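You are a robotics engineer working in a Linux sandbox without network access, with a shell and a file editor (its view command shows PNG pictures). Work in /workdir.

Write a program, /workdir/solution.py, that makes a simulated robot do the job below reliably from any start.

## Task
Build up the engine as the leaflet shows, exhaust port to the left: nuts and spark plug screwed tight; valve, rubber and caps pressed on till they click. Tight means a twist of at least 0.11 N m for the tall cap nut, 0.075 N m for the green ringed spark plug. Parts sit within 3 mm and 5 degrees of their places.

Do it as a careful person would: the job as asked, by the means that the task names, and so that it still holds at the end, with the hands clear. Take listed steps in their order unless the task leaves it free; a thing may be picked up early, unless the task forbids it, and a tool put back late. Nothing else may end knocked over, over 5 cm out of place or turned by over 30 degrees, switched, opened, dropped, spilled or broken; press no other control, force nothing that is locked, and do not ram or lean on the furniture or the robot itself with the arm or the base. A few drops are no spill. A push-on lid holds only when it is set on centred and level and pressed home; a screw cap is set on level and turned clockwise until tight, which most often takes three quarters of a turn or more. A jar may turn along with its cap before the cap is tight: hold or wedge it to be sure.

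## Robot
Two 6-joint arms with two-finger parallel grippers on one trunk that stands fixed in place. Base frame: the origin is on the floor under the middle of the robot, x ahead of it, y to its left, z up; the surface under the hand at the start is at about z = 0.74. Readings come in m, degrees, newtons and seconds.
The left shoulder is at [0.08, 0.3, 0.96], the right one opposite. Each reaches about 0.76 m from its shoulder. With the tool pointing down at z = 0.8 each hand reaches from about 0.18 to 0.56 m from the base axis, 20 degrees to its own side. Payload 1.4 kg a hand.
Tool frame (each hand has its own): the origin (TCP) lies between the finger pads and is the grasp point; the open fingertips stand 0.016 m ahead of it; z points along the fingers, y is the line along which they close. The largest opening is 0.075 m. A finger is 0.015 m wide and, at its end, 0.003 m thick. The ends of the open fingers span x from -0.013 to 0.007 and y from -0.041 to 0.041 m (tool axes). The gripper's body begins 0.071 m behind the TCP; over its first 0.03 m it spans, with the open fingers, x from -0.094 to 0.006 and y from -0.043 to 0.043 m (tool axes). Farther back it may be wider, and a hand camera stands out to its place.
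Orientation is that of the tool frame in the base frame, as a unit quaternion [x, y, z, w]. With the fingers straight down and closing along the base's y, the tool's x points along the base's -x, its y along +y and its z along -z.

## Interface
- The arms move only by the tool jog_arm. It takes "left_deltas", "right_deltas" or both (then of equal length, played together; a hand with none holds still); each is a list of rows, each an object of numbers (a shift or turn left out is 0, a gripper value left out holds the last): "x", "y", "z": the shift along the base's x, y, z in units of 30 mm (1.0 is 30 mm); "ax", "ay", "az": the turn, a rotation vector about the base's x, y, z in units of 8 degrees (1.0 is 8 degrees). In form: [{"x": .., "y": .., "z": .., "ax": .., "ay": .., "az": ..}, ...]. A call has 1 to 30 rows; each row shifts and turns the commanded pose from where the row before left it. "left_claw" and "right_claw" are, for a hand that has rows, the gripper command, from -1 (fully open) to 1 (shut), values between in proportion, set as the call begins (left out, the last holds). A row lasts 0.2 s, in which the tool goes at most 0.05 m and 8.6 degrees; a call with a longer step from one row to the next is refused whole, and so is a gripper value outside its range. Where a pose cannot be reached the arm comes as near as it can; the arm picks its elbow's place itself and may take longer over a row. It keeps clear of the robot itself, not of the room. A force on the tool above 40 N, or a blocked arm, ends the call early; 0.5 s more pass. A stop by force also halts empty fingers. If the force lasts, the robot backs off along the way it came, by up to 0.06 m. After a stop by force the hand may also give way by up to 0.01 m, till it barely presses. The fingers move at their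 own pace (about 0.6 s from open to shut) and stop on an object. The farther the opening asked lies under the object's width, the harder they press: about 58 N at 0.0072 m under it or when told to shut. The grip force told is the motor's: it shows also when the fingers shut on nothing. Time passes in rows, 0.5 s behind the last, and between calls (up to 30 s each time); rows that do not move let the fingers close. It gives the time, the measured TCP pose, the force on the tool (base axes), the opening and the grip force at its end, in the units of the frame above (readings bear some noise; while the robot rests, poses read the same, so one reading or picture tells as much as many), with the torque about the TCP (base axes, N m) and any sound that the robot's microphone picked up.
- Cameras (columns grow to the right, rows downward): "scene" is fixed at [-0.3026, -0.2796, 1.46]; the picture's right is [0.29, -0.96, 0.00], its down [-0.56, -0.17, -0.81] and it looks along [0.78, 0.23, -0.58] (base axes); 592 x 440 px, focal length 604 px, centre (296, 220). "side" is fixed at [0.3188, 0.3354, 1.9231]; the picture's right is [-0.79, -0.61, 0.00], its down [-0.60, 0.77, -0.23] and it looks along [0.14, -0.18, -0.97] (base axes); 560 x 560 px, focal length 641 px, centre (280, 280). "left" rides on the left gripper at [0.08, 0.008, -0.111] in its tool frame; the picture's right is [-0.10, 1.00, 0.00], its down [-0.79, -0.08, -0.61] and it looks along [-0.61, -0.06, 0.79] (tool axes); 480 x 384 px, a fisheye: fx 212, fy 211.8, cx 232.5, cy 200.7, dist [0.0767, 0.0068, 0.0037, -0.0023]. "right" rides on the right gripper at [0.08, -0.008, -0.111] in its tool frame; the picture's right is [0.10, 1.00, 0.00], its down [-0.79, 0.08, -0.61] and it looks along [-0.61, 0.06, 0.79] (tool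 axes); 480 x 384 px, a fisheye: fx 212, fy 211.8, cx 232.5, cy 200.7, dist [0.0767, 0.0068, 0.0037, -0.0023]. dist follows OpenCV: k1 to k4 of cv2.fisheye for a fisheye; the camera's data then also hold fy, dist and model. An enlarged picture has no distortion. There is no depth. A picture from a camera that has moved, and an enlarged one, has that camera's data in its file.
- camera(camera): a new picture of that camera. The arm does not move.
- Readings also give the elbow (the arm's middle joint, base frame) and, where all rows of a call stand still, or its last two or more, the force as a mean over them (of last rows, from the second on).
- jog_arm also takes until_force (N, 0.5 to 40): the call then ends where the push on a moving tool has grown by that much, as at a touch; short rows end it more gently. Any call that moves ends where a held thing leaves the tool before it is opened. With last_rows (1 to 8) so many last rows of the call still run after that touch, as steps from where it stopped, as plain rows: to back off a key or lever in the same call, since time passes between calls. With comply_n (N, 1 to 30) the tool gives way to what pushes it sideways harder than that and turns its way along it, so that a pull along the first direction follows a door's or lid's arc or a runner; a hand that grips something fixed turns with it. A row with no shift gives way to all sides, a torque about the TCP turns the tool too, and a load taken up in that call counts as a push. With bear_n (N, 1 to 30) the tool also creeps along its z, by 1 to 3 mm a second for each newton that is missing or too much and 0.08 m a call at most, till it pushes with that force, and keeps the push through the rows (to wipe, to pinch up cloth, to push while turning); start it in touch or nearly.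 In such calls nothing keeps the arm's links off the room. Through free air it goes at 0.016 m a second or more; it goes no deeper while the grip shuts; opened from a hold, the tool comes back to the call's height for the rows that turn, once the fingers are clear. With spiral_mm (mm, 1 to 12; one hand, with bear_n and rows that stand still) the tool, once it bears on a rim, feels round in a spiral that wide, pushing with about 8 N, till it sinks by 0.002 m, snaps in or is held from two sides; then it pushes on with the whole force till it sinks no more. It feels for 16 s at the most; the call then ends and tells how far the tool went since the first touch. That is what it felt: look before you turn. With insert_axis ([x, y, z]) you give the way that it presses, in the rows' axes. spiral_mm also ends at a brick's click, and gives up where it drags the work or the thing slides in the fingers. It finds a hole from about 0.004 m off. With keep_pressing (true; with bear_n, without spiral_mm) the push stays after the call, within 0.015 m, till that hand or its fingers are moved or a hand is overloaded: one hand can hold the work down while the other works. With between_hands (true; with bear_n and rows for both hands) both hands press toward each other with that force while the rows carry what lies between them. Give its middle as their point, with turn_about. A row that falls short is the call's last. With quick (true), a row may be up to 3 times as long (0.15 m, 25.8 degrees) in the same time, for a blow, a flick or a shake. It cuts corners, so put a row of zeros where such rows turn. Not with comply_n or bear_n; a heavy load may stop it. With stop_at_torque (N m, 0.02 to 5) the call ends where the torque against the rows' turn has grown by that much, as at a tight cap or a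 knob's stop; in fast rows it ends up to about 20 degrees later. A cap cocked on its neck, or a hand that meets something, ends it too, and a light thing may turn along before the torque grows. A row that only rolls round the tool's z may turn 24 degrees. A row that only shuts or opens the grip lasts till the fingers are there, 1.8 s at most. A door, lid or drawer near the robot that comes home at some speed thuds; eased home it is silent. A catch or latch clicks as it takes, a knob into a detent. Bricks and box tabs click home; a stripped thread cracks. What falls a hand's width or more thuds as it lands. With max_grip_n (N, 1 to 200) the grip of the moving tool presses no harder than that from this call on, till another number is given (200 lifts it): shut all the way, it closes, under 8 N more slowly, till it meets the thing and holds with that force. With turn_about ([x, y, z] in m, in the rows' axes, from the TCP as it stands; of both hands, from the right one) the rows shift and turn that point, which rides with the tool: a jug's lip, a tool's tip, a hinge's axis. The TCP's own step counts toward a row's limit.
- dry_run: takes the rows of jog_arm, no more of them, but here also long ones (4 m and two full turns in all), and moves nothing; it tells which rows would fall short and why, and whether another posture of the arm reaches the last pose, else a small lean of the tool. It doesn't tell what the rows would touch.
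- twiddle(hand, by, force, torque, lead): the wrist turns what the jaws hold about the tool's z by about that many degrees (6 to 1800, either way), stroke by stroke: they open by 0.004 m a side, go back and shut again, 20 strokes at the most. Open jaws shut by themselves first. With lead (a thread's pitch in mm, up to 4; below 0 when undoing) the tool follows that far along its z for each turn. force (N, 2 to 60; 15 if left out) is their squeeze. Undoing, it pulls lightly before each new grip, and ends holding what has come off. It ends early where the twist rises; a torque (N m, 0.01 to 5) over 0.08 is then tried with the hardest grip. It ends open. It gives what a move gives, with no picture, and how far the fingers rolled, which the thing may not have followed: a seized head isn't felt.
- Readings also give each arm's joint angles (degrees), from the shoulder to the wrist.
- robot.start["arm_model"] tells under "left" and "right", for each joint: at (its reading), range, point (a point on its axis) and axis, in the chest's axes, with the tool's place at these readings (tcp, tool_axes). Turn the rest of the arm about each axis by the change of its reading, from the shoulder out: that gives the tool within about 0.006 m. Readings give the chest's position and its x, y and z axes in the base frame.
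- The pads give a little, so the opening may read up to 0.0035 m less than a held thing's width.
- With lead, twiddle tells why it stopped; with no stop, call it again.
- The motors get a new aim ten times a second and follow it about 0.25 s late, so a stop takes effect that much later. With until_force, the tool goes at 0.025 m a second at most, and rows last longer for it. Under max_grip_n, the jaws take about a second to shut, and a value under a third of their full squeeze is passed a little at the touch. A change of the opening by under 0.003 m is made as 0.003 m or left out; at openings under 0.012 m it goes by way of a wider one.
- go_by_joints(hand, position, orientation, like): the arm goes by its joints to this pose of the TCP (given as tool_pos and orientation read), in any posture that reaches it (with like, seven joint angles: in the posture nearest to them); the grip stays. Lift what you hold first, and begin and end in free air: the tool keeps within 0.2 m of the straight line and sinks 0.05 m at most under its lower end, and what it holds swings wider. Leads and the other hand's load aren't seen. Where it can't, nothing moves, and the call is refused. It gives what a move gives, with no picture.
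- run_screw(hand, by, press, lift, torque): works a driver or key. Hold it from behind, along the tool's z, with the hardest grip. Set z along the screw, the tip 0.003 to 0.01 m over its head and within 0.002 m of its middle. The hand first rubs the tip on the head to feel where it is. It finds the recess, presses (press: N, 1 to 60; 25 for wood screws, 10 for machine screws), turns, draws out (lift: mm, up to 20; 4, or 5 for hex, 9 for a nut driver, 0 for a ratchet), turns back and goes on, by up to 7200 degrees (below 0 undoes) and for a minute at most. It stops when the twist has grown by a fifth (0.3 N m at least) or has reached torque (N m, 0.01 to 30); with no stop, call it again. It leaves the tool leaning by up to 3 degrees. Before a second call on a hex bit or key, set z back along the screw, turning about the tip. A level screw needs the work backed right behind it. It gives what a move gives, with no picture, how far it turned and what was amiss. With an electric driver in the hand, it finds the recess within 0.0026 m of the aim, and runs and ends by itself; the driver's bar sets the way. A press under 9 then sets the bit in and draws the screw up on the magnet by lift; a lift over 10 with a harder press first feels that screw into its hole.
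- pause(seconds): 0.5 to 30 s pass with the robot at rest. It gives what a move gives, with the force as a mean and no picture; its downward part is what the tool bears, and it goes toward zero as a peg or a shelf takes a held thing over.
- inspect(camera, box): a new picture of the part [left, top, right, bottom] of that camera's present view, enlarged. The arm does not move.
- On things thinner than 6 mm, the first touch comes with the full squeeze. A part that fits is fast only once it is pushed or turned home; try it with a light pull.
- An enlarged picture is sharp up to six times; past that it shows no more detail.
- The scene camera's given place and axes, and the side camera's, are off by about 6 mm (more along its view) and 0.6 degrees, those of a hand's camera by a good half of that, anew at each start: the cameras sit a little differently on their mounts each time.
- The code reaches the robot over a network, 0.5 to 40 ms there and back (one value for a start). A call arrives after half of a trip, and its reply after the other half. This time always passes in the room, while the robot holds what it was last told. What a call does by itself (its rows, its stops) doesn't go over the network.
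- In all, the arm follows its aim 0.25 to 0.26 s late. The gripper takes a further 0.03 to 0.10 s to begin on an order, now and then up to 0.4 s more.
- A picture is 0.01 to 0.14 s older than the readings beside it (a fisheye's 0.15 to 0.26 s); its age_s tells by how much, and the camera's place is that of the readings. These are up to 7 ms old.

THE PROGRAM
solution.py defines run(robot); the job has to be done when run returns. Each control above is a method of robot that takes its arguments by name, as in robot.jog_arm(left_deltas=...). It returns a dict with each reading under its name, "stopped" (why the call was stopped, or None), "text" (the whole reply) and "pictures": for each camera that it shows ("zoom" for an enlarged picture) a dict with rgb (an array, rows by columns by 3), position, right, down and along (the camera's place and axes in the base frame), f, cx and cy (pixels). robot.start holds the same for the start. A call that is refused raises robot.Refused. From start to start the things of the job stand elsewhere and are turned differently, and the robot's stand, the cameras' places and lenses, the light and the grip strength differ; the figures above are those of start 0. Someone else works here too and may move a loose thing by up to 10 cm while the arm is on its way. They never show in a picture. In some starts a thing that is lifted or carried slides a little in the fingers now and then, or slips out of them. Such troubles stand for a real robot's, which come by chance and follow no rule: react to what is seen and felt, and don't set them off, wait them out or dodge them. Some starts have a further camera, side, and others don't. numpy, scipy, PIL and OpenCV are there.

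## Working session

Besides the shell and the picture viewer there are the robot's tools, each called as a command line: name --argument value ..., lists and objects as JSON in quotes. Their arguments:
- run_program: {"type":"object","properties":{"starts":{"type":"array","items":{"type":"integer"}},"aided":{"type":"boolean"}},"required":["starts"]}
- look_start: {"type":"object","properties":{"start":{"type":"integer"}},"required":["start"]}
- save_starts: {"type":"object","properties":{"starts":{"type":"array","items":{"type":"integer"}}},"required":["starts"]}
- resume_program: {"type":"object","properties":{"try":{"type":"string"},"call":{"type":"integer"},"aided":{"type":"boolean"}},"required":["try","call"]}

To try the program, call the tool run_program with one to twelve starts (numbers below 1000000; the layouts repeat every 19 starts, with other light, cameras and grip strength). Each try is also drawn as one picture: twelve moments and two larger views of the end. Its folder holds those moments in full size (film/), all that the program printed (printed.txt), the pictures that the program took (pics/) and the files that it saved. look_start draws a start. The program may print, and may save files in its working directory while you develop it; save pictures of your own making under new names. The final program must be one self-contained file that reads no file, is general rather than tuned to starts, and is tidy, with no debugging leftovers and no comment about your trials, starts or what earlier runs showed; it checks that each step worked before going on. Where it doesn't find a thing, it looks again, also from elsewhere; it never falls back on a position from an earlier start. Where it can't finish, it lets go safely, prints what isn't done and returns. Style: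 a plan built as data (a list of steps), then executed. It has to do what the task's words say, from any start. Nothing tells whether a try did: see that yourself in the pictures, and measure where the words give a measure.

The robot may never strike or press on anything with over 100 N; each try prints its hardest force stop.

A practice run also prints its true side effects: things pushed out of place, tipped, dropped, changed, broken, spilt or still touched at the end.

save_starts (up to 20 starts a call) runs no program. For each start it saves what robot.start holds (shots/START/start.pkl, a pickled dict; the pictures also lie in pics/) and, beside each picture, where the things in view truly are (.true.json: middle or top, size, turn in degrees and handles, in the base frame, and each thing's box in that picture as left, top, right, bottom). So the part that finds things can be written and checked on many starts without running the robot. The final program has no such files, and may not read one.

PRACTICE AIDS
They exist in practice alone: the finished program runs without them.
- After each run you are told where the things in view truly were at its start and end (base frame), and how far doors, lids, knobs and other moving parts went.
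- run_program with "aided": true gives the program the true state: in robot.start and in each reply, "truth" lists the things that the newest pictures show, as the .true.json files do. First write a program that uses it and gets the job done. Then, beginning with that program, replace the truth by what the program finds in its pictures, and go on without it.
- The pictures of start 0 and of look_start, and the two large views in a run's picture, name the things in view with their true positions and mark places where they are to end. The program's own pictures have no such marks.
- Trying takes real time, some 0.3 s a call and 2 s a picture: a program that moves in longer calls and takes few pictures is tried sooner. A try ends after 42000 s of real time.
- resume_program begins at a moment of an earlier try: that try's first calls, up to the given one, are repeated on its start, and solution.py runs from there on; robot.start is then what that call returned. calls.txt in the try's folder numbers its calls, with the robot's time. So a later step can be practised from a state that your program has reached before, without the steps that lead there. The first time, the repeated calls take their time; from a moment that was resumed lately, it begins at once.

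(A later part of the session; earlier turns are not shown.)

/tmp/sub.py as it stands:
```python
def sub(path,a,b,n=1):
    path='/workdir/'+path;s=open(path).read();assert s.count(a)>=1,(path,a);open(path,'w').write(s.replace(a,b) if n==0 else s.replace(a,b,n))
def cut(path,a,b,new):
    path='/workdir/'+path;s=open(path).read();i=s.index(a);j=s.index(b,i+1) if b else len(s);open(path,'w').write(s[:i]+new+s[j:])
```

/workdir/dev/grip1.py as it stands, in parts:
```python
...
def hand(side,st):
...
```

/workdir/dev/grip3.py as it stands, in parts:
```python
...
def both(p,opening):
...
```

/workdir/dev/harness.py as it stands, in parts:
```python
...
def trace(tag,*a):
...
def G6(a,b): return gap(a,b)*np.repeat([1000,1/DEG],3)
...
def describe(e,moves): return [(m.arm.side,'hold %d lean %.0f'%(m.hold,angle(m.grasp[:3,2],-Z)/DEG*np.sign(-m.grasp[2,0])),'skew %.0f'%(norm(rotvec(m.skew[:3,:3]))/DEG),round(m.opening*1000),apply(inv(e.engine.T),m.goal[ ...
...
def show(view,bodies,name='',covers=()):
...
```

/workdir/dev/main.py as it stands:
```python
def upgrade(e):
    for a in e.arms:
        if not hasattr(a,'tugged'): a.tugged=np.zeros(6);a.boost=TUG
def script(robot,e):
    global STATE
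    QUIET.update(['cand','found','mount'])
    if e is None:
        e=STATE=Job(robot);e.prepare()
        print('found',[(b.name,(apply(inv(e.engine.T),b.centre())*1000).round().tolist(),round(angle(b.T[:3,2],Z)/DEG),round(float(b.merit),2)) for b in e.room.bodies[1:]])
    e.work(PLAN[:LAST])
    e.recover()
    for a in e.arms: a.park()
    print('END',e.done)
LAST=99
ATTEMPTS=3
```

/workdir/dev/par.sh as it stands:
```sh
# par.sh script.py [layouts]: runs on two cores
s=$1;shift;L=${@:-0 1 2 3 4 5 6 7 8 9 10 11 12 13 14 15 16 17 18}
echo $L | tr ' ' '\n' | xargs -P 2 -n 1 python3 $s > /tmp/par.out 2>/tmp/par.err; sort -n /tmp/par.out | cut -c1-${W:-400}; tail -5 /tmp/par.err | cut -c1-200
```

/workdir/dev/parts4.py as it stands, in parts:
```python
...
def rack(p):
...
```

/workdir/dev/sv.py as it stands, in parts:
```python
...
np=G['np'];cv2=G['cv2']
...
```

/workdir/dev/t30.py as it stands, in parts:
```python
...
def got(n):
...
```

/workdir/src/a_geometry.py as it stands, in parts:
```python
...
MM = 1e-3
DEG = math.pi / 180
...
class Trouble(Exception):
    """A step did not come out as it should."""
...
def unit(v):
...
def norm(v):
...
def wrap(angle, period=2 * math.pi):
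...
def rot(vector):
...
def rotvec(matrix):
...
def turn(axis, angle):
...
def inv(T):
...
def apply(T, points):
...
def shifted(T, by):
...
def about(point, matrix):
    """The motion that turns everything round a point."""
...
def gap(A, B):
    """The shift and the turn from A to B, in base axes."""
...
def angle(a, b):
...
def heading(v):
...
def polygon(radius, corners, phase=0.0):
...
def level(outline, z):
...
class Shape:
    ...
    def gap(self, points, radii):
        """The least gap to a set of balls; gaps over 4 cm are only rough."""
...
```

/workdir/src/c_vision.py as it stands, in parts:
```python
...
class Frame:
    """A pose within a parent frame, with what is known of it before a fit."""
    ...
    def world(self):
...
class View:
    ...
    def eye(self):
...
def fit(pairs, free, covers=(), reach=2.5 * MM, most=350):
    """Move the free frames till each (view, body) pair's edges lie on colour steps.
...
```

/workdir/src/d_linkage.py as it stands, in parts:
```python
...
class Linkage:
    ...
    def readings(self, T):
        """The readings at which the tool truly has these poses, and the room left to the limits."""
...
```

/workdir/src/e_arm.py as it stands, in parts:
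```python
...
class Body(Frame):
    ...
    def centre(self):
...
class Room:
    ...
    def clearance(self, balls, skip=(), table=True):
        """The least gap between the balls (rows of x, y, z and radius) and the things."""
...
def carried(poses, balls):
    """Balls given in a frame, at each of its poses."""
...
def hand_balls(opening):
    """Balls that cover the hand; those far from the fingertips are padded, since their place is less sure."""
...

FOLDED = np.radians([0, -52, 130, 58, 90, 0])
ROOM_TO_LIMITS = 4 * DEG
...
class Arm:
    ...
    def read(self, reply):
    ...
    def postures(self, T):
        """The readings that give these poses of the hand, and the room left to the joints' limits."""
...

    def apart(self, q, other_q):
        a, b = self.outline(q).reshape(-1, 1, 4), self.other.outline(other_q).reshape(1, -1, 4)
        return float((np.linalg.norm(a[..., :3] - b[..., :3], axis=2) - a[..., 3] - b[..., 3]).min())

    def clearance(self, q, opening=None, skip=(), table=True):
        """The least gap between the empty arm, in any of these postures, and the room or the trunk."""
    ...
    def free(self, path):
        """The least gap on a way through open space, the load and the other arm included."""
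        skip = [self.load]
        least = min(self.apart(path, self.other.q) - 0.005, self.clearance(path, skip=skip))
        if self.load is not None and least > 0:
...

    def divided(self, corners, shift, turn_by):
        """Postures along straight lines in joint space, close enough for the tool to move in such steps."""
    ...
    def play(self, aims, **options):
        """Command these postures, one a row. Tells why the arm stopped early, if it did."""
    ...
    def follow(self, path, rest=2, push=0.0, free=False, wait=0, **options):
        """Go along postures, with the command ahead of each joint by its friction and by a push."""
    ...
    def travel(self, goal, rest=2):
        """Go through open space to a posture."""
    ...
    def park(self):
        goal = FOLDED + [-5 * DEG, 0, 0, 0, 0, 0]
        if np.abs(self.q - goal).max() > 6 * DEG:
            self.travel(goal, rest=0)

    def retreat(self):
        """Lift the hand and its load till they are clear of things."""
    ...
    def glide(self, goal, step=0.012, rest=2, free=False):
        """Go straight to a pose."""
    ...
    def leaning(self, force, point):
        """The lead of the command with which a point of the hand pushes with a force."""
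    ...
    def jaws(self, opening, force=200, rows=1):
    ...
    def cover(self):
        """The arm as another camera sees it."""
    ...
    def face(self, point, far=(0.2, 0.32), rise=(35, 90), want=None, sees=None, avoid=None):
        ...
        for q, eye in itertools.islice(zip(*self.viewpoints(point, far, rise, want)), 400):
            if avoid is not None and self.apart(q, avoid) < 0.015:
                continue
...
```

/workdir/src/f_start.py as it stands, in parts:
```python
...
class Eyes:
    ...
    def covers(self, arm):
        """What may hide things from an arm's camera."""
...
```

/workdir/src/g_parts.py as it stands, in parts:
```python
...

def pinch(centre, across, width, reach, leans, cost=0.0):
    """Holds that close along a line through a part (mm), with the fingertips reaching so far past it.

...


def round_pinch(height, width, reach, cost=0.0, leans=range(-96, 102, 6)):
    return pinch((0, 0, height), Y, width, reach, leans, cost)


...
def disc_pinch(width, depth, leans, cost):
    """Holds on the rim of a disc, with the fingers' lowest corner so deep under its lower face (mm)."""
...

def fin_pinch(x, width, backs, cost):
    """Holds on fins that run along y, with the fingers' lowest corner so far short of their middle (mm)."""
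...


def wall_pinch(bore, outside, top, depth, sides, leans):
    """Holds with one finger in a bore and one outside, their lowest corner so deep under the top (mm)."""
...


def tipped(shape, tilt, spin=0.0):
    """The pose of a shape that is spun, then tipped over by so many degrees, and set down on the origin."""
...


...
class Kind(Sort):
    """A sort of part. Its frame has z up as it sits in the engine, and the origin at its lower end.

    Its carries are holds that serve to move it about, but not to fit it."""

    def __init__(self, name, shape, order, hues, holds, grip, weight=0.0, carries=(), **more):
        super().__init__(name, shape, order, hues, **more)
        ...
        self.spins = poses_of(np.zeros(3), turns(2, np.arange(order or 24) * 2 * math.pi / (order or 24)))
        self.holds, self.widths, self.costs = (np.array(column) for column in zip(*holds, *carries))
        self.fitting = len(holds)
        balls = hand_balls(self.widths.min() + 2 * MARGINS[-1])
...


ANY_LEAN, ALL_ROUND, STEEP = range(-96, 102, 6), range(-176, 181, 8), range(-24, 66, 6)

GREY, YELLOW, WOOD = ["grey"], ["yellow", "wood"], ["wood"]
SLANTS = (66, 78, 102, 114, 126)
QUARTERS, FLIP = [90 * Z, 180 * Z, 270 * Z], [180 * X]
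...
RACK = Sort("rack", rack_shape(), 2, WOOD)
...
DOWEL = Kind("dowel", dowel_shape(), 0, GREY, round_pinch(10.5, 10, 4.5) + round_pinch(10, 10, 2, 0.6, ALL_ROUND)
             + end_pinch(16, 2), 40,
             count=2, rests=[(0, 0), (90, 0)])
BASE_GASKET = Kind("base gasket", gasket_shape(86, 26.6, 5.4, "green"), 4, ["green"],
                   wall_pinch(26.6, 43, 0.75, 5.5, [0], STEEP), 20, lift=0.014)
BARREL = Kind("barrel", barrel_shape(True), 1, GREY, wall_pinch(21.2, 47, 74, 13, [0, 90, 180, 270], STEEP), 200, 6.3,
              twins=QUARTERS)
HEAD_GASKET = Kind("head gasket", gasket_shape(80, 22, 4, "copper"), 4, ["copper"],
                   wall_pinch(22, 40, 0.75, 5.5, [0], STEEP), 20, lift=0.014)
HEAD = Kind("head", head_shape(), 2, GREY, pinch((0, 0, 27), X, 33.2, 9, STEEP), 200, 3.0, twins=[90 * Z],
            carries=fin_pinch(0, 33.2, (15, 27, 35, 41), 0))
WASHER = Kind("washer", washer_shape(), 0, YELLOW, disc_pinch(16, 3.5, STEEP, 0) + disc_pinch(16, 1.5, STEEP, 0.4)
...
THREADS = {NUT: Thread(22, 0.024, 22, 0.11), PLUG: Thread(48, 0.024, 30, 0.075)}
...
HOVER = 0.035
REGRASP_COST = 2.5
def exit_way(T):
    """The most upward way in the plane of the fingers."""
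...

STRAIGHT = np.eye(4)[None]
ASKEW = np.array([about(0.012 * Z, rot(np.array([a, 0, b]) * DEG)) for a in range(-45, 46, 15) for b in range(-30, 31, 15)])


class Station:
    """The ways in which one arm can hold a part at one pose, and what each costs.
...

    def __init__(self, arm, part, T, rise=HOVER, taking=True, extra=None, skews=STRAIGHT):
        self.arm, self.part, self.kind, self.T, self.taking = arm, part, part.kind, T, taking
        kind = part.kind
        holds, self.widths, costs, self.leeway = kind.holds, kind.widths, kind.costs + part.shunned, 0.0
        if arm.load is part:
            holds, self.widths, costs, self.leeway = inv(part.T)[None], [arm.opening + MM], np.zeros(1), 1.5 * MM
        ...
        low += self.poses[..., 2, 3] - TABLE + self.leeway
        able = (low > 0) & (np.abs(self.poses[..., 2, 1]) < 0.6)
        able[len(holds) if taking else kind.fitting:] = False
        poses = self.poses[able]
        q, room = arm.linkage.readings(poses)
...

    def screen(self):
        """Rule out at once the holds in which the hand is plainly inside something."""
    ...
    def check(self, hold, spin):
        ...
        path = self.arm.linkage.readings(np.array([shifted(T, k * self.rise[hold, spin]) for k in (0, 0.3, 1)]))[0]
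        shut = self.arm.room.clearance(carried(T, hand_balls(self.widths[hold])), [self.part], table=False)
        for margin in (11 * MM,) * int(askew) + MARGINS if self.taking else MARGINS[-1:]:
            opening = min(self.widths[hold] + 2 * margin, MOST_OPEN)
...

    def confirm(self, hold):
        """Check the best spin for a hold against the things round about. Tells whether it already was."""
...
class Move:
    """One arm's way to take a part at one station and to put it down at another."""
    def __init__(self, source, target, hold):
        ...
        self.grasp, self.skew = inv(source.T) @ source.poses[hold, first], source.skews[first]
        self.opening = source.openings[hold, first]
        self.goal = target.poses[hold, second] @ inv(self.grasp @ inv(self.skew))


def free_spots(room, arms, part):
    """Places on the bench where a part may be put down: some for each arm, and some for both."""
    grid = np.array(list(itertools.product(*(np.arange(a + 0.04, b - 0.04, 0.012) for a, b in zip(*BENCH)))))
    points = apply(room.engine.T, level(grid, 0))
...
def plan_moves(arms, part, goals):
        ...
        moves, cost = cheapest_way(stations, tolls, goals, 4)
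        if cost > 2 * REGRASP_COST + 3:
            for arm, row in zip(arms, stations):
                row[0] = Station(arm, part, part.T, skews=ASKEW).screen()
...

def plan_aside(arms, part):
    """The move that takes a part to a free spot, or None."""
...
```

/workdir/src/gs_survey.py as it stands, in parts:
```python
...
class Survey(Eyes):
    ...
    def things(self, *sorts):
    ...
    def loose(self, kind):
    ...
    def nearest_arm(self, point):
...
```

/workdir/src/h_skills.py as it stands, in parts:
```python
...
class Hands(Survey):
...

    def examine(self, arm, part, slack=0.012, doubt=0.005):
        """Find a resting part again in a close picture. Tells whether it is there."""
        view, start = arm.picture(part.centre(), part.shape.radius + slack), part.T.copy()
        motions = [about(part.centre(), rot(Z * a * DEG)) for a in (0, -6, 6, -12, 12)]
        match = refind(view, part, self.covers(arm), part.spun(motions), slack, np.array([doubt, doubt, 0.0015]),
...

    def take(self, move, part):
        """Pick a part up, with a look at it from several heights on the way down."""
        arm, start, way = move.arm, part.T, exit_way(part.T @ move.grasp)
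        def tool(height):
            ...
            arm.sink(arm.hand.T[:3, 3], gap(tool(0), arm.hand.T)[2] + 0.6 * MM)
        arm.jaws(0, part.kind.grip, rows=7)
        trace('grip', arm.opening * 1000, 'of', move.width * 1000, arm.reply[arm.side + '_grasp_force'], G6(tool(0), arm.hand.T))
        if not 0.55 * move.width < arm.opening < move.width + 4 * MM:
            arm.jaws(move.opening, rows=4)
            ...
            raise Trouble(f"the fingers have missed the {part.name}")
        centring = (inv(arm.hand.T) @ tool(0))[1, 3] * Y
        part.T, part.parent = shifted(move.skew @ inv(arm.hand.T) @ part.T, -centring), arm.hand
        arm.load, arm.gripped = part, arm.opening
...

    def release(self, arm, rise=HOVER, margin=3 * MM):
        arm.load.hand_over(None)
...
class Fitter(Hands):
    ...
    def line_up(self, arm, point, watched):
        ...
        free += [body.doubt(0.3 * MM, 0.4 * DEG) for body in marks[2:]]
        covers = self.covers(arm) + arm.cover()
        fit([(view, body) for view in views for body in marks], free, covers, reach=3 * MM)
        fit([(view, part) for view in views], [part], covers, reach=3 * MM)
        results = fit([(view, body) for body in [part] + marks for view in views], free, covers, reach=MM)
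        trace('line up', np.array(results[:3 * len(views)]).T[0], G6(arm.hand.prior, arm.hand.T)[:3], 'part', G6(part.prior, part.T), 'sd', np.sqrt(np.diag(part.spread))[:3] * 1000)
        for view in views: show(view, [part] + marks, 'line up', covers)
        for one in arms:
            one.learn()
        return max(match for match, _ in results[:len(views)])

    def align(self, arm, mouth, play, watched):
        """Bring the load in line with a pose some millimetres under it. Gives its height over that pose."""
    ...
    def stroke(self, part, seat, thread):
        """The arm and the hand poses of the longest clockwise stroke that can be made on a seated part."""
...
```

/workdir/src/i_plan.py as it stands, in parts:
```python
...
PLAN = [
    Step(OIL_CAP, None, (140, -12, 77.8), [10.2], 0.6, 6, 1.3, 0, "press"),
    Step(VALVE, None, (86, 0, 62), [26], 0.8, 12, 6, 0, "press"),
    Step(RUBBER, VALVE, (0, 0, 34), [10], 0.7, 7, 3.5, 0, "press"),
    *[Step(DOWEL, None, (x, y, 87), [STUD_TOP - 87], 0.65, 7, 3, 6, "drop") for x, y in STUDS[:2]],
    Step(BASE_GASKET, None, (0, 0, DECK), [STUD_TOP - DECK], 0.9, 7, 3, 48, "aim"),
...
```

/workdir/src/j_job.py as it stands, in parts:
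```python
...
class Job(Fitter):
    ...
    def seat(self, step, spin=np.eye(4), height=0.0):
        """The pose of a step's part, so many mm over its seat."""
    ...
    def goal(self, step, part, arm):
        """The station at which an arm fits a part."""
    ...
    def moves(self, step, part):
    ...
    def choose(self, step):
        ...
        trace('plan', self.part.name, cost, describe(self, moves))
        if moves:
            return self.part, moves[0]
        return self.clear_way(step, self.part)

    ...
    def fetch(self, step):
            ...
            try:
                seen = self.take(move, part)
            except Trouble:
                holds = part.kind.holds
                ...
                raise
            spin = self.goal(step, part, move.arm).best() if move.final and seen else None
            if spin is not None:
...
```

```bash
cd /workdir/dev; cat > /tmp/e4.py <<'EOF'
from sub import *
E='src/e_arm.py';G='src/g_parts.py';H='src/h_skills.py'
sub(E,'FOLDED = np.radians([0, -52, 130, 58, 90, 0])','FOLDED = np.radians([-5, -52, 130, 58, 90, 0])')
sub(E,'''        goal = FOLDED + [-5 * DEG, 0, 0, 0, 0, 0]
        if np.abs(self.q - goal).max() > 6 * DEG:
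            self.travel(goal, rest=0)''','''        if np.abs(self.q - FOLDED).max() > 6 * DEG:
            self.travel(FOLDED, rest=0)''')
sub(E,'''    def apart(self, q, other_q):
''','''    def apart(self, q, other_q):
        """The least gap between the arms, beyond that which the robot keeps by itself."""
''')
sub(E,"- a[..., 3] - b[..., 3]).min())","- a[..., 3] - b[..., 3]).min()) - 0.022")
sub(E,"self.apart(path, self.other.q) - 0.005,","self.apart(path, self.other.q),")
sub(E,"self.apart(q, avoid) < 0.015","self.apart(q, avoid) < 0.008")
sub(G,'''        shut = self.arm.room.clearance(carried(T, hand_balls(self.widths[hold])), [self.part], table=False)
''','''        shut = min(self.arm.room.clearance(carried(T, hand_balls(self.widths[hold])), [self.part], table=False),
                   self.arm.apart(path, FOLDED) - 0.005)
''')
sub(G,'''    """Places on the bench where a part may be put down: some for each arm, and some for both."""
''','''    """Places where a part may be put down: some for each arm, and some for both. Gaskets go on their rack."""
    racks = [body for body in room.bodies if part.kind.lift and getattr(body, "kind", None) is RACK]
    others = [body for body in room.bodies if body is not part and body not in racks]
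    spots = [apply(rack.T, (x, 0, part.kind.lift)) for rack in racks for x in np.linspace(-0.075, 0.075, 7)]
    spots = [(spot, min(body.shape.gap(apply(inv(body.world()), spot[None]), np.zeros(1)) for body in others) - 0.05) for spot in spots]
    if any(free > 0 for _, free in spots):
        return [(spot, free) for spot, free in spots if free > 0]
''')
sub(G,'''        if cost > 2 * REGRASP_COST + 3:
''','''        if cost > 2 * REGRASP_COST + 3 and not part.kind.lift:
''')
sub(H,'''        covers = self.covers(arm) + arm.cover()
        fit([(view, body) for view in views for body in marks], free, covers, reach=3 * MM)
        fit([(view, part) for view in views], [part], covers, reach=3 * MM)
        results = fit([(view, body) for body in [part] + marks for view in views], free, covers, reach=MM)
''','''        for view in views:
            view.covers += self.covers(view.arm)
        fit([(view, body) for view in views for body in marks], free, reach=3 * MM)
        fit([(view, part) for view in views], [part], reach=3 * MM)
        results = fit([(view, body) for body in [part] + marks for view in views], free, reach=MM)
''')
sub(H,"show(view, [part] + marks, 'line up', covers)","show(view, [part] + marks, 'line up')")
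EOF
python3 /tmp/e4.py; cat t30.py; cat > t62.py <<'EOF'
exec(open('t30.py').read())
import time
np.set_printoptions(precision=2,suppress=True,linewidth=200)
ONLY=os.environ.get('ONLY')
def feas(n):
    e=got(n);e.__class__=Job;out=[];t0=time.time();e.tips=None
    for a in e.arms: a.q=FOLDED;a.load=None
    for b in e.room.bodies:
        if isinstance(b,Part): b.shunned=0.
    for s in PLAN:
        parts=e.loose(s.kind)
        if not parts or s.bearer and not e.things(s.bearer): out.append(s.kind.name+':absent');continue
        best=([],np.inf,parts[0])
        if not ONLY or s.kind.name in ONLY.split(','):
            for p in parts:
                m,c=e.moves(s,p)
                if c<best[1]: best=m,c,p
                if c<4: break
            m,c,p=best
            if c>8 or len(m)>2 or ONLY or any(norm(rotvec(x.skew[:3,:3]))>.01 for x in m):
                r=min(norm((p.centre()-a.linkage.foot)[:2]) for a in e.arms)
                out.append(f"{s.kind.name}:{''.join(x.arm.side[0] for x in m)}/{c:.0f}"+(f"[r{r:.2f} x{p.centre()[0]:.2f} e{tuple(int(x) for x in apply(inv(e.engine.T),p.centre())*1000)} t{angle(p.T[:3,2],Z)/DEG:.0f}]" if not m else f'~{norm(rotvec(m[0].skew[:3,:3]))/DEG:.0f}'))
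        p=best[2];p.T=e.seat(s);p.fitted=True
        if s.finish=='screw' and (not ONLY or s.kind.name in ONLY.split(',')):
            try:
                a,P=e.stroke(p,e.seat(s),THREADS[s.kind])
                if len(P)<25: out.append(f'stroke{len(P)*5-5}')
            except Trouble: out.append('NOSTROKE '+s.kind.name)
    print(n,'%.0fs'%(time.time()-t0),' '.join(out),flush=True)
for n in map(int,sys.argv[1:]): feas(n)
EOF
time bash par.sh t62.py
```

```text
from sv import *
def got(n):
    G['ROBOT']=Fake(n);e=load_ck(f'/workdir/dev/sur/{n}.pkl',G['ROBOT'])[0];e.room.trunk.shape=trunk_shape();return e
def compare(n,e,verbose=True):
    out=e.found;T=truth(n);M=np.eye(4)
    for it in range(4):
        A=[];B=[]
        for t in T:
            c=[b for b in out if b.name==t['name']]
            if c and t['name'] not in('barrel','plug'):
                b=min(c,key=lambda b:norm(apply(M,b.centre())-t['centre']))
                if norm(apply(M,b.centre())-t['centre'])<[.05,.03,.012,.008][it]: A.append(b.centre()[:2]@[1,1j]);B.append(np.array(t['centre'][:2])@[1,1j])
        A=np.array(A);B=np.array(B);r=np.sum((B-B.mean())*np.conj(A-A.mean()));r/=abs(r);s=B.mean()-r*A.mean();M=pose((s.real,s.imag,0),rot(Z*np.angle(r)))
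    bad=[]
    for t in T:
        c=[b for b in out if b.name==t['name']]
        if not c: continue
        b=min(c,key=lambda b:norm(apply(M,b.centre())-t['centre']));d=norm(apply(M,b.centre())-t['centre'])*1000;ti=angle(b.T[:3,2],Z)/DEG
        if d>(12 if b.name=='barrel' else 4) or (abs(ti-t['tilt'])>5): bad.append(f"{b.name} {d:.0f}mm {ti:.0f}/{t['tilt']}")
    if not verbose: return M
    print(n,'miss',[k.name for k in (BLOCK,BOARD,RACK,LEAFLET,OIL_CAP,VALVE,RUBBER,DOWEL,BASE_GASKET,BARREL,HEAD_GASKET,HEAD,WASHER,NUT,PLUG,PLUG_CAP) if sum(b.kind is k for b in out)<k.count],bad,'low',[(b.name,float(round(b.merit,2))) for b in out if b.merit<.88])
if sys.argv[0]=='t30.py':
    for n in range(19): compare(n,got(n))
0 22s head:/inf[r0.74 x0.80 e(-424, -3, 16) t0]
1 31s nut:rr/9~15 nut:absent
2 21s nut:rr/9~15 plug cap:rl/7~15
3 23s barrel:lrr/7~0 head:/inf[r0.74 x0.80 e(-422, 5, 16) t0]
4 19s nut:absent
5 22s head:ll/10~21 plug cap:absent
6 25s oil cap:r/3~15 dowel:/inf[r0.67 x0.67 e(-238, 8, 7) t1] head:ll/10~21
7 14s oil cap:absent valve:absent rubber:absent dowel:rr/10~30 barrel:lrr/7~0 head:/inf[r0.67 x0.72 e(-322, -15, 16) t0] nut:absent plug:absent plug cap:absent
8 26s nut:rr/8~21 stroke90
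9 22s dowel:l/4~15 stroke90
10 27s 
11 17s head:/inf[r0.74 x0.80 e(-422, 13, 16) t0]
12 40s nut:ll/11~34
13 34s 
14 30s head:/inf[r0.73 x0.77 e(-352, 31, 16) t0] nut:/inf[r0.56 x0.58 e(-74, 49, 13) t91]
15 28s base gasket:/inf[r0.44 x0.48 e(-195, -161, 1) t1] head gasket:/inf[r0.51 x0.57 e(-318, -159, 1) t1] head:/inf[r0.68 x0.72 e(-372, 2, 16) t0]
16 41s dowel:absent head gasket:lr/8~0 nut:rr/10~21 nut:/inf[r0.36 x0.32 e(26, -95, 6) t90]
17 23s oil cap:/inf[r0.27 x0.25 e(223, -133, 12) t179] head:/inf[r0.72 x0.78 e(-407, -13, 16) t0]
18 16s barrel:rr/6~15 washer:absent washer:absent nut:/inf[r0.61 x0.60 e(-1, 103, 6) t90] nut:absent
real	4m6.068s
user	8m4.020s
sys	0m3.170s
```

```bash
cd /workdir
cd dev; cat > t63.py <<'EOF'
exec(open('t30.py').read())
np.set_printoptions(precision=2,suppress=True,linewidth=200)
H=[];lab=[]
for x,backs in ((0,(35,39)),(15.1,(35,39)),(-15.1,(35,39)),(43,(29,33)),(-43,(29,33))):
    for b in backs:
        for lean in range(0,66,6):
            T,w,_=disc_pinch(3,-13.5,[lean],0)[0];H.append((shifted(turn(Z,math.pi/2)@T,np.array([x,-b,0])*MM),w,0.));lab.append((x,b,lean))
K=Kind('head',HEAD.shape,2,GREY,H,200,3.)
for n in map(int,sys.argv[1:]):
    e=got(n);e.__class__=Job
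    for a in e.arms: a.q=FOLDED;a.load=None
    e.room.bodies=[b for b in e.room.bodies if getattr(b,'kind',None) not in (BARREL,BASE_GASKET,HEAD_GASKET,DOWEL)]
    p=e.things(HEAD)[0];p.kind=K;p.shunned=0.;a=e.arms[0];v=(p.centre()-a.linkage.foot)
    S=Station(a,p,p.T,rise=.015,skews=ASKEW).screen();out=[]
    while np.isfinite(S.costs.min()) and len(out)<3:
        h=int(S.costs.min(1).argmin())
        if S.confirm(h):
            k=S.costs[h].argmin();T=S.poses[h,k]
            out.append(f"{lab[h]} c{S.costs[h,k]:.1f} bank {math.asin(T[2,1])/DEG:.0f} yaw {wrap(heading(T[:3,1])-heading(p.T[:3,0]),math.pi)/DEG:.0f} open {S.openings[h,k]*1000:.0f} room {a.linkage.readings(T)[1]/DEG:.0f}");S.costs[h]=np.inf
    print(n,'r %.3f fin %.0f'%(norm(v[:2]),wrap(heading(p.T[:3,1])-heading(v),math.pi)/DEG),out)
EOF
time bash par.sh t63.py 0 3 4 5 6 7 11 14 15 17
```

```text
0 r 0.739 fin 24 ['(-43, 33, 54) c2.7 bank -12 yaw 9 open 25 room 8', '(-43, 29, 54) c3.0 bank -12 yaw 9 open 25 room 5', '(-43, 33, 48) c3.8 bank -21 yaw -1 open 25 room 9']
3 r 0.742 fin -70 ['(43, 33, 48) c6.2 bank 31 yaw 14 open 25 room 4', '(43, 29, 48) c6.3 bank 31 yaw 14 open 25 room 4', '(43, 33, 42) c6.6 bank 32 yaw 34 open 25 room 19']
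4 r 0.705 fin 8 ['(-15.1, 39, 48) c0.4 bank 0 yaw -0 open 17 room 22', '(-43, 33, 48) c0.4 bank 0 yaw -0 open 17 room 20', '(0, 39, 48) c0.5 bank 0 yaw -0 open 17 room 20']
5 r 0.718 fin 5 ['(-43, 33, 54) c4.4 bank 3 yaw -21 open 17 room 5', '(43, 33, 54) c4.9 bank -12 yaw 9 open 9 room 6', '(0, 39, 54) c5.1 bank -3 yaw 21 open 12 room 3']
6 r 0.740 fin -14 ['(43, 33, 54) c4.4 bank -3 yaw 21 open 17 room 5', '(15.1, 39, 54) c4.4 bank -3 yaw 21 open 17 room 5', '(15.1, 35, 54) c4.9 bank -3 yaw 21 open 17 room 2']
7 r 0.672 fin 83 ['(-43, 29, 42) c3.6 bank -12 yaw -32 open 25 room 30', '(-43, 33, 42) c3.6 bank -12 yaw -32 open 25 room 29', '(-43, 29, 48) c3.6 bank -8 yaw -33 open 25 room 30']
11 r 0.742 fin 11 []
14 r 0.735 fin -30 ['(43, 33, 48) c3.0 bank 10 yaw 11 open 25 room 10', '(43, 29, 48) c3.2 bank 10 yaw 11 open 25 room 7', '(43, 33, 42) c4.2 bank 21 yaw -1 open 25 room 3']
15 r 0.676 fin 82 ['(-43, 29, 48) c3.6 bank -20 yaw -23 open 25 room 37', '(-43, 33, 48) c3.6 bank -20 yaw -23 open 25 room 37', '(-43, 29, 42) c3.6 bank -12 yaw -32 open 25 room 25']
17 r 0.720 fin 46 ['(-43, 33, 48) c2.7 bank -10 yaw -11 open 25 room 16', '(-43, 29, 48) c2.8 bank -10 yaw -11 open 25 room 14', '(-43, 33, 42) c3.2 bank -11 yaw -10 open 25 room 4']
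real	0m3.612s
user	0m6.419s
sys	0m0.530s
```

```bash
cd /workdir/dev; cat > /tmp/e5.py <<'EOF'
from sub import *
E='src/e_arm.py';G='src/g_parts.py';H='src/h_skills.py';J='src/j_job.py'
cut(G,'def fin_pinch','def wall_pinch','''def fin_pinch(x, end):
    """Holds on the end of one of the head's fins, which stands at this x and reaches to this y (mm)."""
    return [(shifted(turn(Z, math.pi / 2) @ T, np.array([x, overlap - end, 0]) * MM), width, cost)
            for overlap, height, cost in ((11, 13.5, 0), (7, 13.5, 0.8), (11, 17, 1))
            for T, width, _ in disc_pinch(3, -height, range(30, 66, 3), 0)]


''')
sub(G,'''    Its carries are holds that serve to move it about, but not to fit it."""''','''    Its drags are holds that serve only to slide it over the bench."""''')
sub(G,'carries=(), **more','drags=(), **more')
sub(G,'zip(*holds, *carries))','zip(*holds, *drags))')
sub(G,'self.fitting = len(holds)','self.drags = np.arange(len(self.holds)) >= len(holds)')
sub(G,'carries=fin_pinch(0, 33.2, (15, 27, 35, 41), 0))','drags=fin_pinch(0, 46) + fin_pinch(43, 40) + fin_pinch(-43, 40))')
sub(G,'''STRAIGHT = np.eye(4)[None]
ASKEW = np.array([about(0.012 * Z, rot(np.array([a, 0, b]) * DEG)) for a in range(-45, 46, 15) for b in range(-30, 31, 15)])
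''','''def skews_by(yaws, rolls):
    return np.array([about(0.012 * Z, rot(np.array([a, 0, b]) * DEG)) for a in yaws for b in rolls])


STRAIGHT, ASKEW = skews_by([0], [0]), skews_by(range(-45, 46, 15), range(-30, 31, 15))
''')
sub(G,'extra=None, skews=STRAIGHT):','extra=None, skews=STRAIGHT, dragging=False):')
sub(G,'''        holds, self.widths, costs, self.leeway = kind.holds, kind.widths, kind.costs + part.shunned, 0.0
''','''        holds, self.widths, self.leeway = kind.holds, kind.widths, 0.0
        costs = np.where(kind.drags == dragging, kind.costs + part.shunned, np.inf)
''')
sub(G,'''        able = (low > 0) & (np.abs(self.poses[..., 2, 1]) < 0.6)
        able[len(holds) if taking else kind.fitting:] = False
''','''        able = (low > 0) & (np.abs(self.poses[..., 2, 1]) < 0.66) & (costs[:, None] < np.inf)
''')
sub(G,'''def plan_aside(''','''def plan_drag(arm, part):
    """The move by which an arm takes hold of a part to slide it, or None."""
    station = Station(arm, part, part.T, skews=skews_by(range(-42, 43, 7), range(-49, 50, 7)), dragging=True).screen()
    while station.costs.min() < np.inf:
        hold = int(station.costs.min(1).argmin())
        if station.confirm(hold):
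            return Move(station, station, hold)
    return None


def way_nearer(arm, part):
    """The motions that slide a part, which the hand has hold of, to an easy reach with its y towards the shoulder."""
    centre, shares, options = part.centre(), np.linspace(0, 1, 7)[1:], []
    rim = np.c_[level(np.vstack([polygon(0.05, 12), [0, 0]]), -0.002), np.full(13, 0.013)]
    for length, way in itertools.product(np.arange(0.03, 0.26, 0.02), level(polygon(1.0, 36), 0)):
        out = centre + length * way - arm.linkage.foot
        balls = rim + np.c_[centre + length * np.outer(np.linspace(0.2, 1, 9), way), np.zeros(9)][:, None]
        free = arm.room.clearance(balls, [part], table=False) if norm(out[:2]) < 0.72 else -1
        for twist in np.arange(-90, 91, 10) * DEG if free > 0 else ():
            askew = wrap(heading(part.T[:3, 1]) + twist - heading(out), math.pi)
            cost = ((norm(out[:2]) - 0.52) / 0.07) ** 2 + (askew / 0.5) ** 2 + twist ** 2 + 4 * length
            options.append((cost + 3 * math.exp(-free / 0.012), length * way, twist))
    for _, shift, twist in sorted(options, key=lambda option: option[0]):
        motions = np.array([shifted(about(centre, rot(Z * twist * share)), shift * share) for share in shares])
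        path, room = arm.postures(motions @ arm.hand.T)
        if room[0] > 0 and room[1:].min() > 4 * DEG and arm.clearance(path[1:], 0.02, [part], table=False) > 2 * MM:
            return motions
    raise Trouble(f"there is no room to slide the {part.name}")


def plan_aside(''')
sub(H,'''    def take(self, move, part):
        """Pick a part up, with a look at it from several heights on the way down."""''','''    def grasp(self, move, part, force):
        """Shut the fingers on a part, with a look at it from several heights on the way down."""''')
sub(H,'arm.jaws(0, part.kind.grip, rows=7)','arm.jaws(0, force, rows=7)')
sub(H,"if not 0.55 * move.width < arm.opening < move.width + 4 * MM:","if not 0.55 * move.width < arm.opening < move.width + (9 if move.drag else 4) * MM:")
sub(H,'''        centring = (inv(arm.hand.T) @ tool(0))[1, 3] * Y
''','''        return (inv(arm.hand.T) @ tool(0))[1, 3] * Y

    def take(self, move, part):
        """Pick a part up. Tells whether it was made out in the fingers."""
        arm, way = move.arm, exit_way(part.T @ move.grasp)
        centring = self.grasp(move, part, part.kind.grip)
''')
sub(H,'''    def release(self, arm, rise''','''    def drag(self, move, part):
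        """Slide a part over the bench to where it can be picked up."""
        arm = move.arm
        self.grasp(move, part, 20)
        self.examine(arm, part, 0.02, turns=range(-36, 37, 6))
        motions = way_nearer(arm, part)
        poses, pull = motions @ arm.hand.T, unit(apply(motions[-1], part.centre()) - part.centre())
        path = arm.divided([arm.q, *arm.postures(poses)[0]], 0.008, 3 * DEG)[1:]
        trace('drag', pull, G6(part.T, motions[-1] @ part.T), len(path))
        arm.follow(path, push=np.outer(np.linspace(1, 0.5, len(path)), arm.leaning(0.7 * part.kind.weight * pull, poses[0, :3, 3])))
        trace('dragged', arm.opening * 1000, G6(poses[-1], arm.hand.T))
        if arm.opening > 0.5 * move.width:
            part.T = motions[-1] @ part.T
        arm.play([arm.q] * 2)
        arm.jaws(move.opening, rows=4)
        arm.glide(shifted(arm.hand.T, HOVER * exit_way(arm.hand.T)), step=0.006)
        arm.retreat()

    def release(self, arm, rise''')
sub(H,'def examine(self, arm, part, slack=0.012, doubt=0.005):','def examine(self, arm, part, slack=0.012, doubt=0.005, turns=(0, -6, 6, -12, 12)):')
sub(H,'for a in (0, -6, 6, -12, 12)]','for a in turns]')
sub(H,'turns=range(-36, 37, 6))','twists=range(-36, 37, 6))');sub(H,'turns=(0, -6, 6, -12, 12)','twists=(0, -6, 6, -12, 12)');sub(H,'for a in turns]','for a in twists]')
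sub(G,'''        self.opening = source.openings[hold, first]
''','''        self.opening, self.drag = source.openings[hold, first], source.kind.drags[hold]
''')
sub(J,'''        if moves:
            return self.part, moves[0]
''','''        arm = self.nearest_arm(self.part.centre())
        if step.kind.drags.any() and (not moves or cost > 4 and norm((self.part.centre() - arm.linkage.foot)[:2]) > 0.64):
            moves = [move for move in [plan_drag(arm, self.part)] if move] or moves
            trace('drag plan', describe(self, moves))
        if moves:
            return self.part, moves[0]
''')
sub(J,'''                seen = self.take(move, part)
''','''                seen = self.drag(move, part) if move.drag else self.take(move, part)
''')
sub(J,'''            spin = self.goal(step, part, move.arm).best() if move.final''','''            if move.drag:
                continue
            spin = self.goal(step, part, move.arm).best() if move.final''')
sub(G,'wall_pinch(26.6, 43, 0.75, 5.5, [0], STEEP), 20','gasket_pinch(26.6, 43), 20')
sub(G,'wall_pinch(22, 40, 0.75, 5.5, [0], STEEP), 20','gasket_pinch(22, 40), 20')
sub(G,'''def tipped(''','''def gasket_pinch(bore, outside):
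    """Holds on the wall of a gasket: deep ones for the rack, and shallow ones in case it lies on the bare bench."""
    shallow = wall_pinch(bore, outside, 0.75, 0, [0], range(-12, 40, 6))
    return wall_pinch(bore, outside, 0.75, 5.5, [0], STEEP) + [(T, width, 12 + cost) for T, width, cost in shallow]


def tipped(''')
sub(G,'''ANY_LEAN, ALL_ROUND, STEEP = range(-96, 102, 6), range(-176, 181, 8), range(-24, 66, 6)

''','')
sub(G,'''def pinch(centre''','''ANY_LEAN, ALL_ROUND, STEEP = range(-96, 102, 6), range(-176, 181, 8), range(-24, 66, 6)


def pinch(centre''')
sub(G,'leans=range(-96, 102, 6))','leans=ANY_LEAN)')
EOF
python3 /tmp/e5.py; python3 build.py harness.py main.py; cat > t63.py <<'EOF'
exec(open('t30.py').read())
import time
np.set_printoptions(precision=2,suppress=True,linewidth=200)
for n in map(int,sys.argv[1:]):
    e=got(n);e.__class__=Job;t0=time.time()
    for a in e.arms: a.q=FOLDED;a.load=None
    for s in PLAN[:8]:
        for p in e.loose(s.kind)[:1]: p.T=e.seat(s) if s.bearer is None or e.things(s.bearer) else p.T;p.fitted=True
    p=e.things(HEAD)[0];p.shunned=0.;a=e.arms[0];out=[]
    for k in range(3):
        v=(p.centre()-a.linkage.foot);m,c=e.moves(PLAN[8],p)
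        out.append('[r %.3f fin %.0f cost %.1f]'%(norm(v[:2]),wrap(heading(p.T[:3,1])-heading(v),math.pi)/DEG,c))
        if m and not (c>4 and norm(v[:2])>.64): break
        m=plan_drag(a,p)
        if not m: out.append('NO DRAG');break
        T=p.T@m.grasp;a.q,room=a.linkage.readings(T);a.hand=Frame(T);a.fix=np.eye(4)
        out.append(f"hold {m.hold} bank {math.asin(T[2,1])/DEG:.0f} yaw {wrap(heading(T[:3,1])-heading(p.T[:3,0]),math.pi)/DEG:.0f} open {m.opening*1000:.0f} room {room/DEG:.0f}")
        M=way_nearer(a,p);out.append(str(gap(p.T,M[-1]@p.T)[[0,1,5]]*[1000,1000,1/DEG]));p.T=M[-1]@p.T
    print(n,'%.0fs'%(time.time()-t0),*out)
EOF
time bash par.sh t63.py 0 3 4 5 6 7 11 14 15 17
```

```text
undefined SNAP in restore
unused __getattr__
unused pack
0 2s [r 0.739 fin 24 cost inf] hold 119 bank -6 yaw 4 open 25 room 3 [ -85.   -147.22  -20.  ] [r 0.683 fin 17 cost 0.8]
3 2s [r 0.742 fin -70 cost inf] hold 57 bank 23 yaw 27 open 25 room 5 [-160.87 -134.99   10.  ] [r 0.613 fin -46 cost 1.2]
4 2s [r 0.705 fin 8 cost inf] hold 93 bank 0 yaw -0 open 17 room 17 [-112.58  -65.    -10.  ] [r 0.616 fin 7 cost 0.5]
5 2s [r 0.718 fin 5 cost inf] hold 83 bank -11 yaw 8 open 17 room 3 [-103.37  -37.62  -40.  ] [r 0.629 fin -30 cost 0.6]
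6 3s [r 0.740 fin -14 cost inf] hold 83 bank 4 yaw 6 open 25 room 5 [-45.    53.62  30.  ] [r 0.682 fin 13 cost 5.1] hold 92 bank 0 yaw 0 open 17 room 22 [-112.58  -65.    -20.  ] [r 0.598 fin 2 cost 0.4]
7 3s [r 0.672 fin 83 cost inf] hold 93 bank -14 yaw -16 open 25 room 10 [-38.3   32.14 -30.  ] [r 0.629 fin 51 cost 0.8]
11 2s [r 0.742 fin 11 cost inf] hold 96 bank -25 yaw 27 open 25 room 8 [-122.13 -145.55  -10.  ] [r 0.655 fin 15 cost 0.3]
14 2s [r 0.735 fin -30 cost inf] hold 81 bank 9 yaw 10 open 25 room 6 [-147.22  -85.     10.  ] [r 0.628 fin -8 cost 0.5]
15 2s [r 0.676 fin 82 cost inf] hold 93 bank -13 yaw -26 open 25 room 26 [-147.84  176.19  -50.  ] [r 0.517 fin 15 cost 0.1]
17 2s [r 0.720 fin 46 cost inf] hold 117 bank -9 yaw -10 open 25 room 12 [-147.84 -176.19  -50.  ] [r 0.614 fin 13 cost 0.2]
real	0m13.080s
user	0m25.102s
sys	0m0.644s
```

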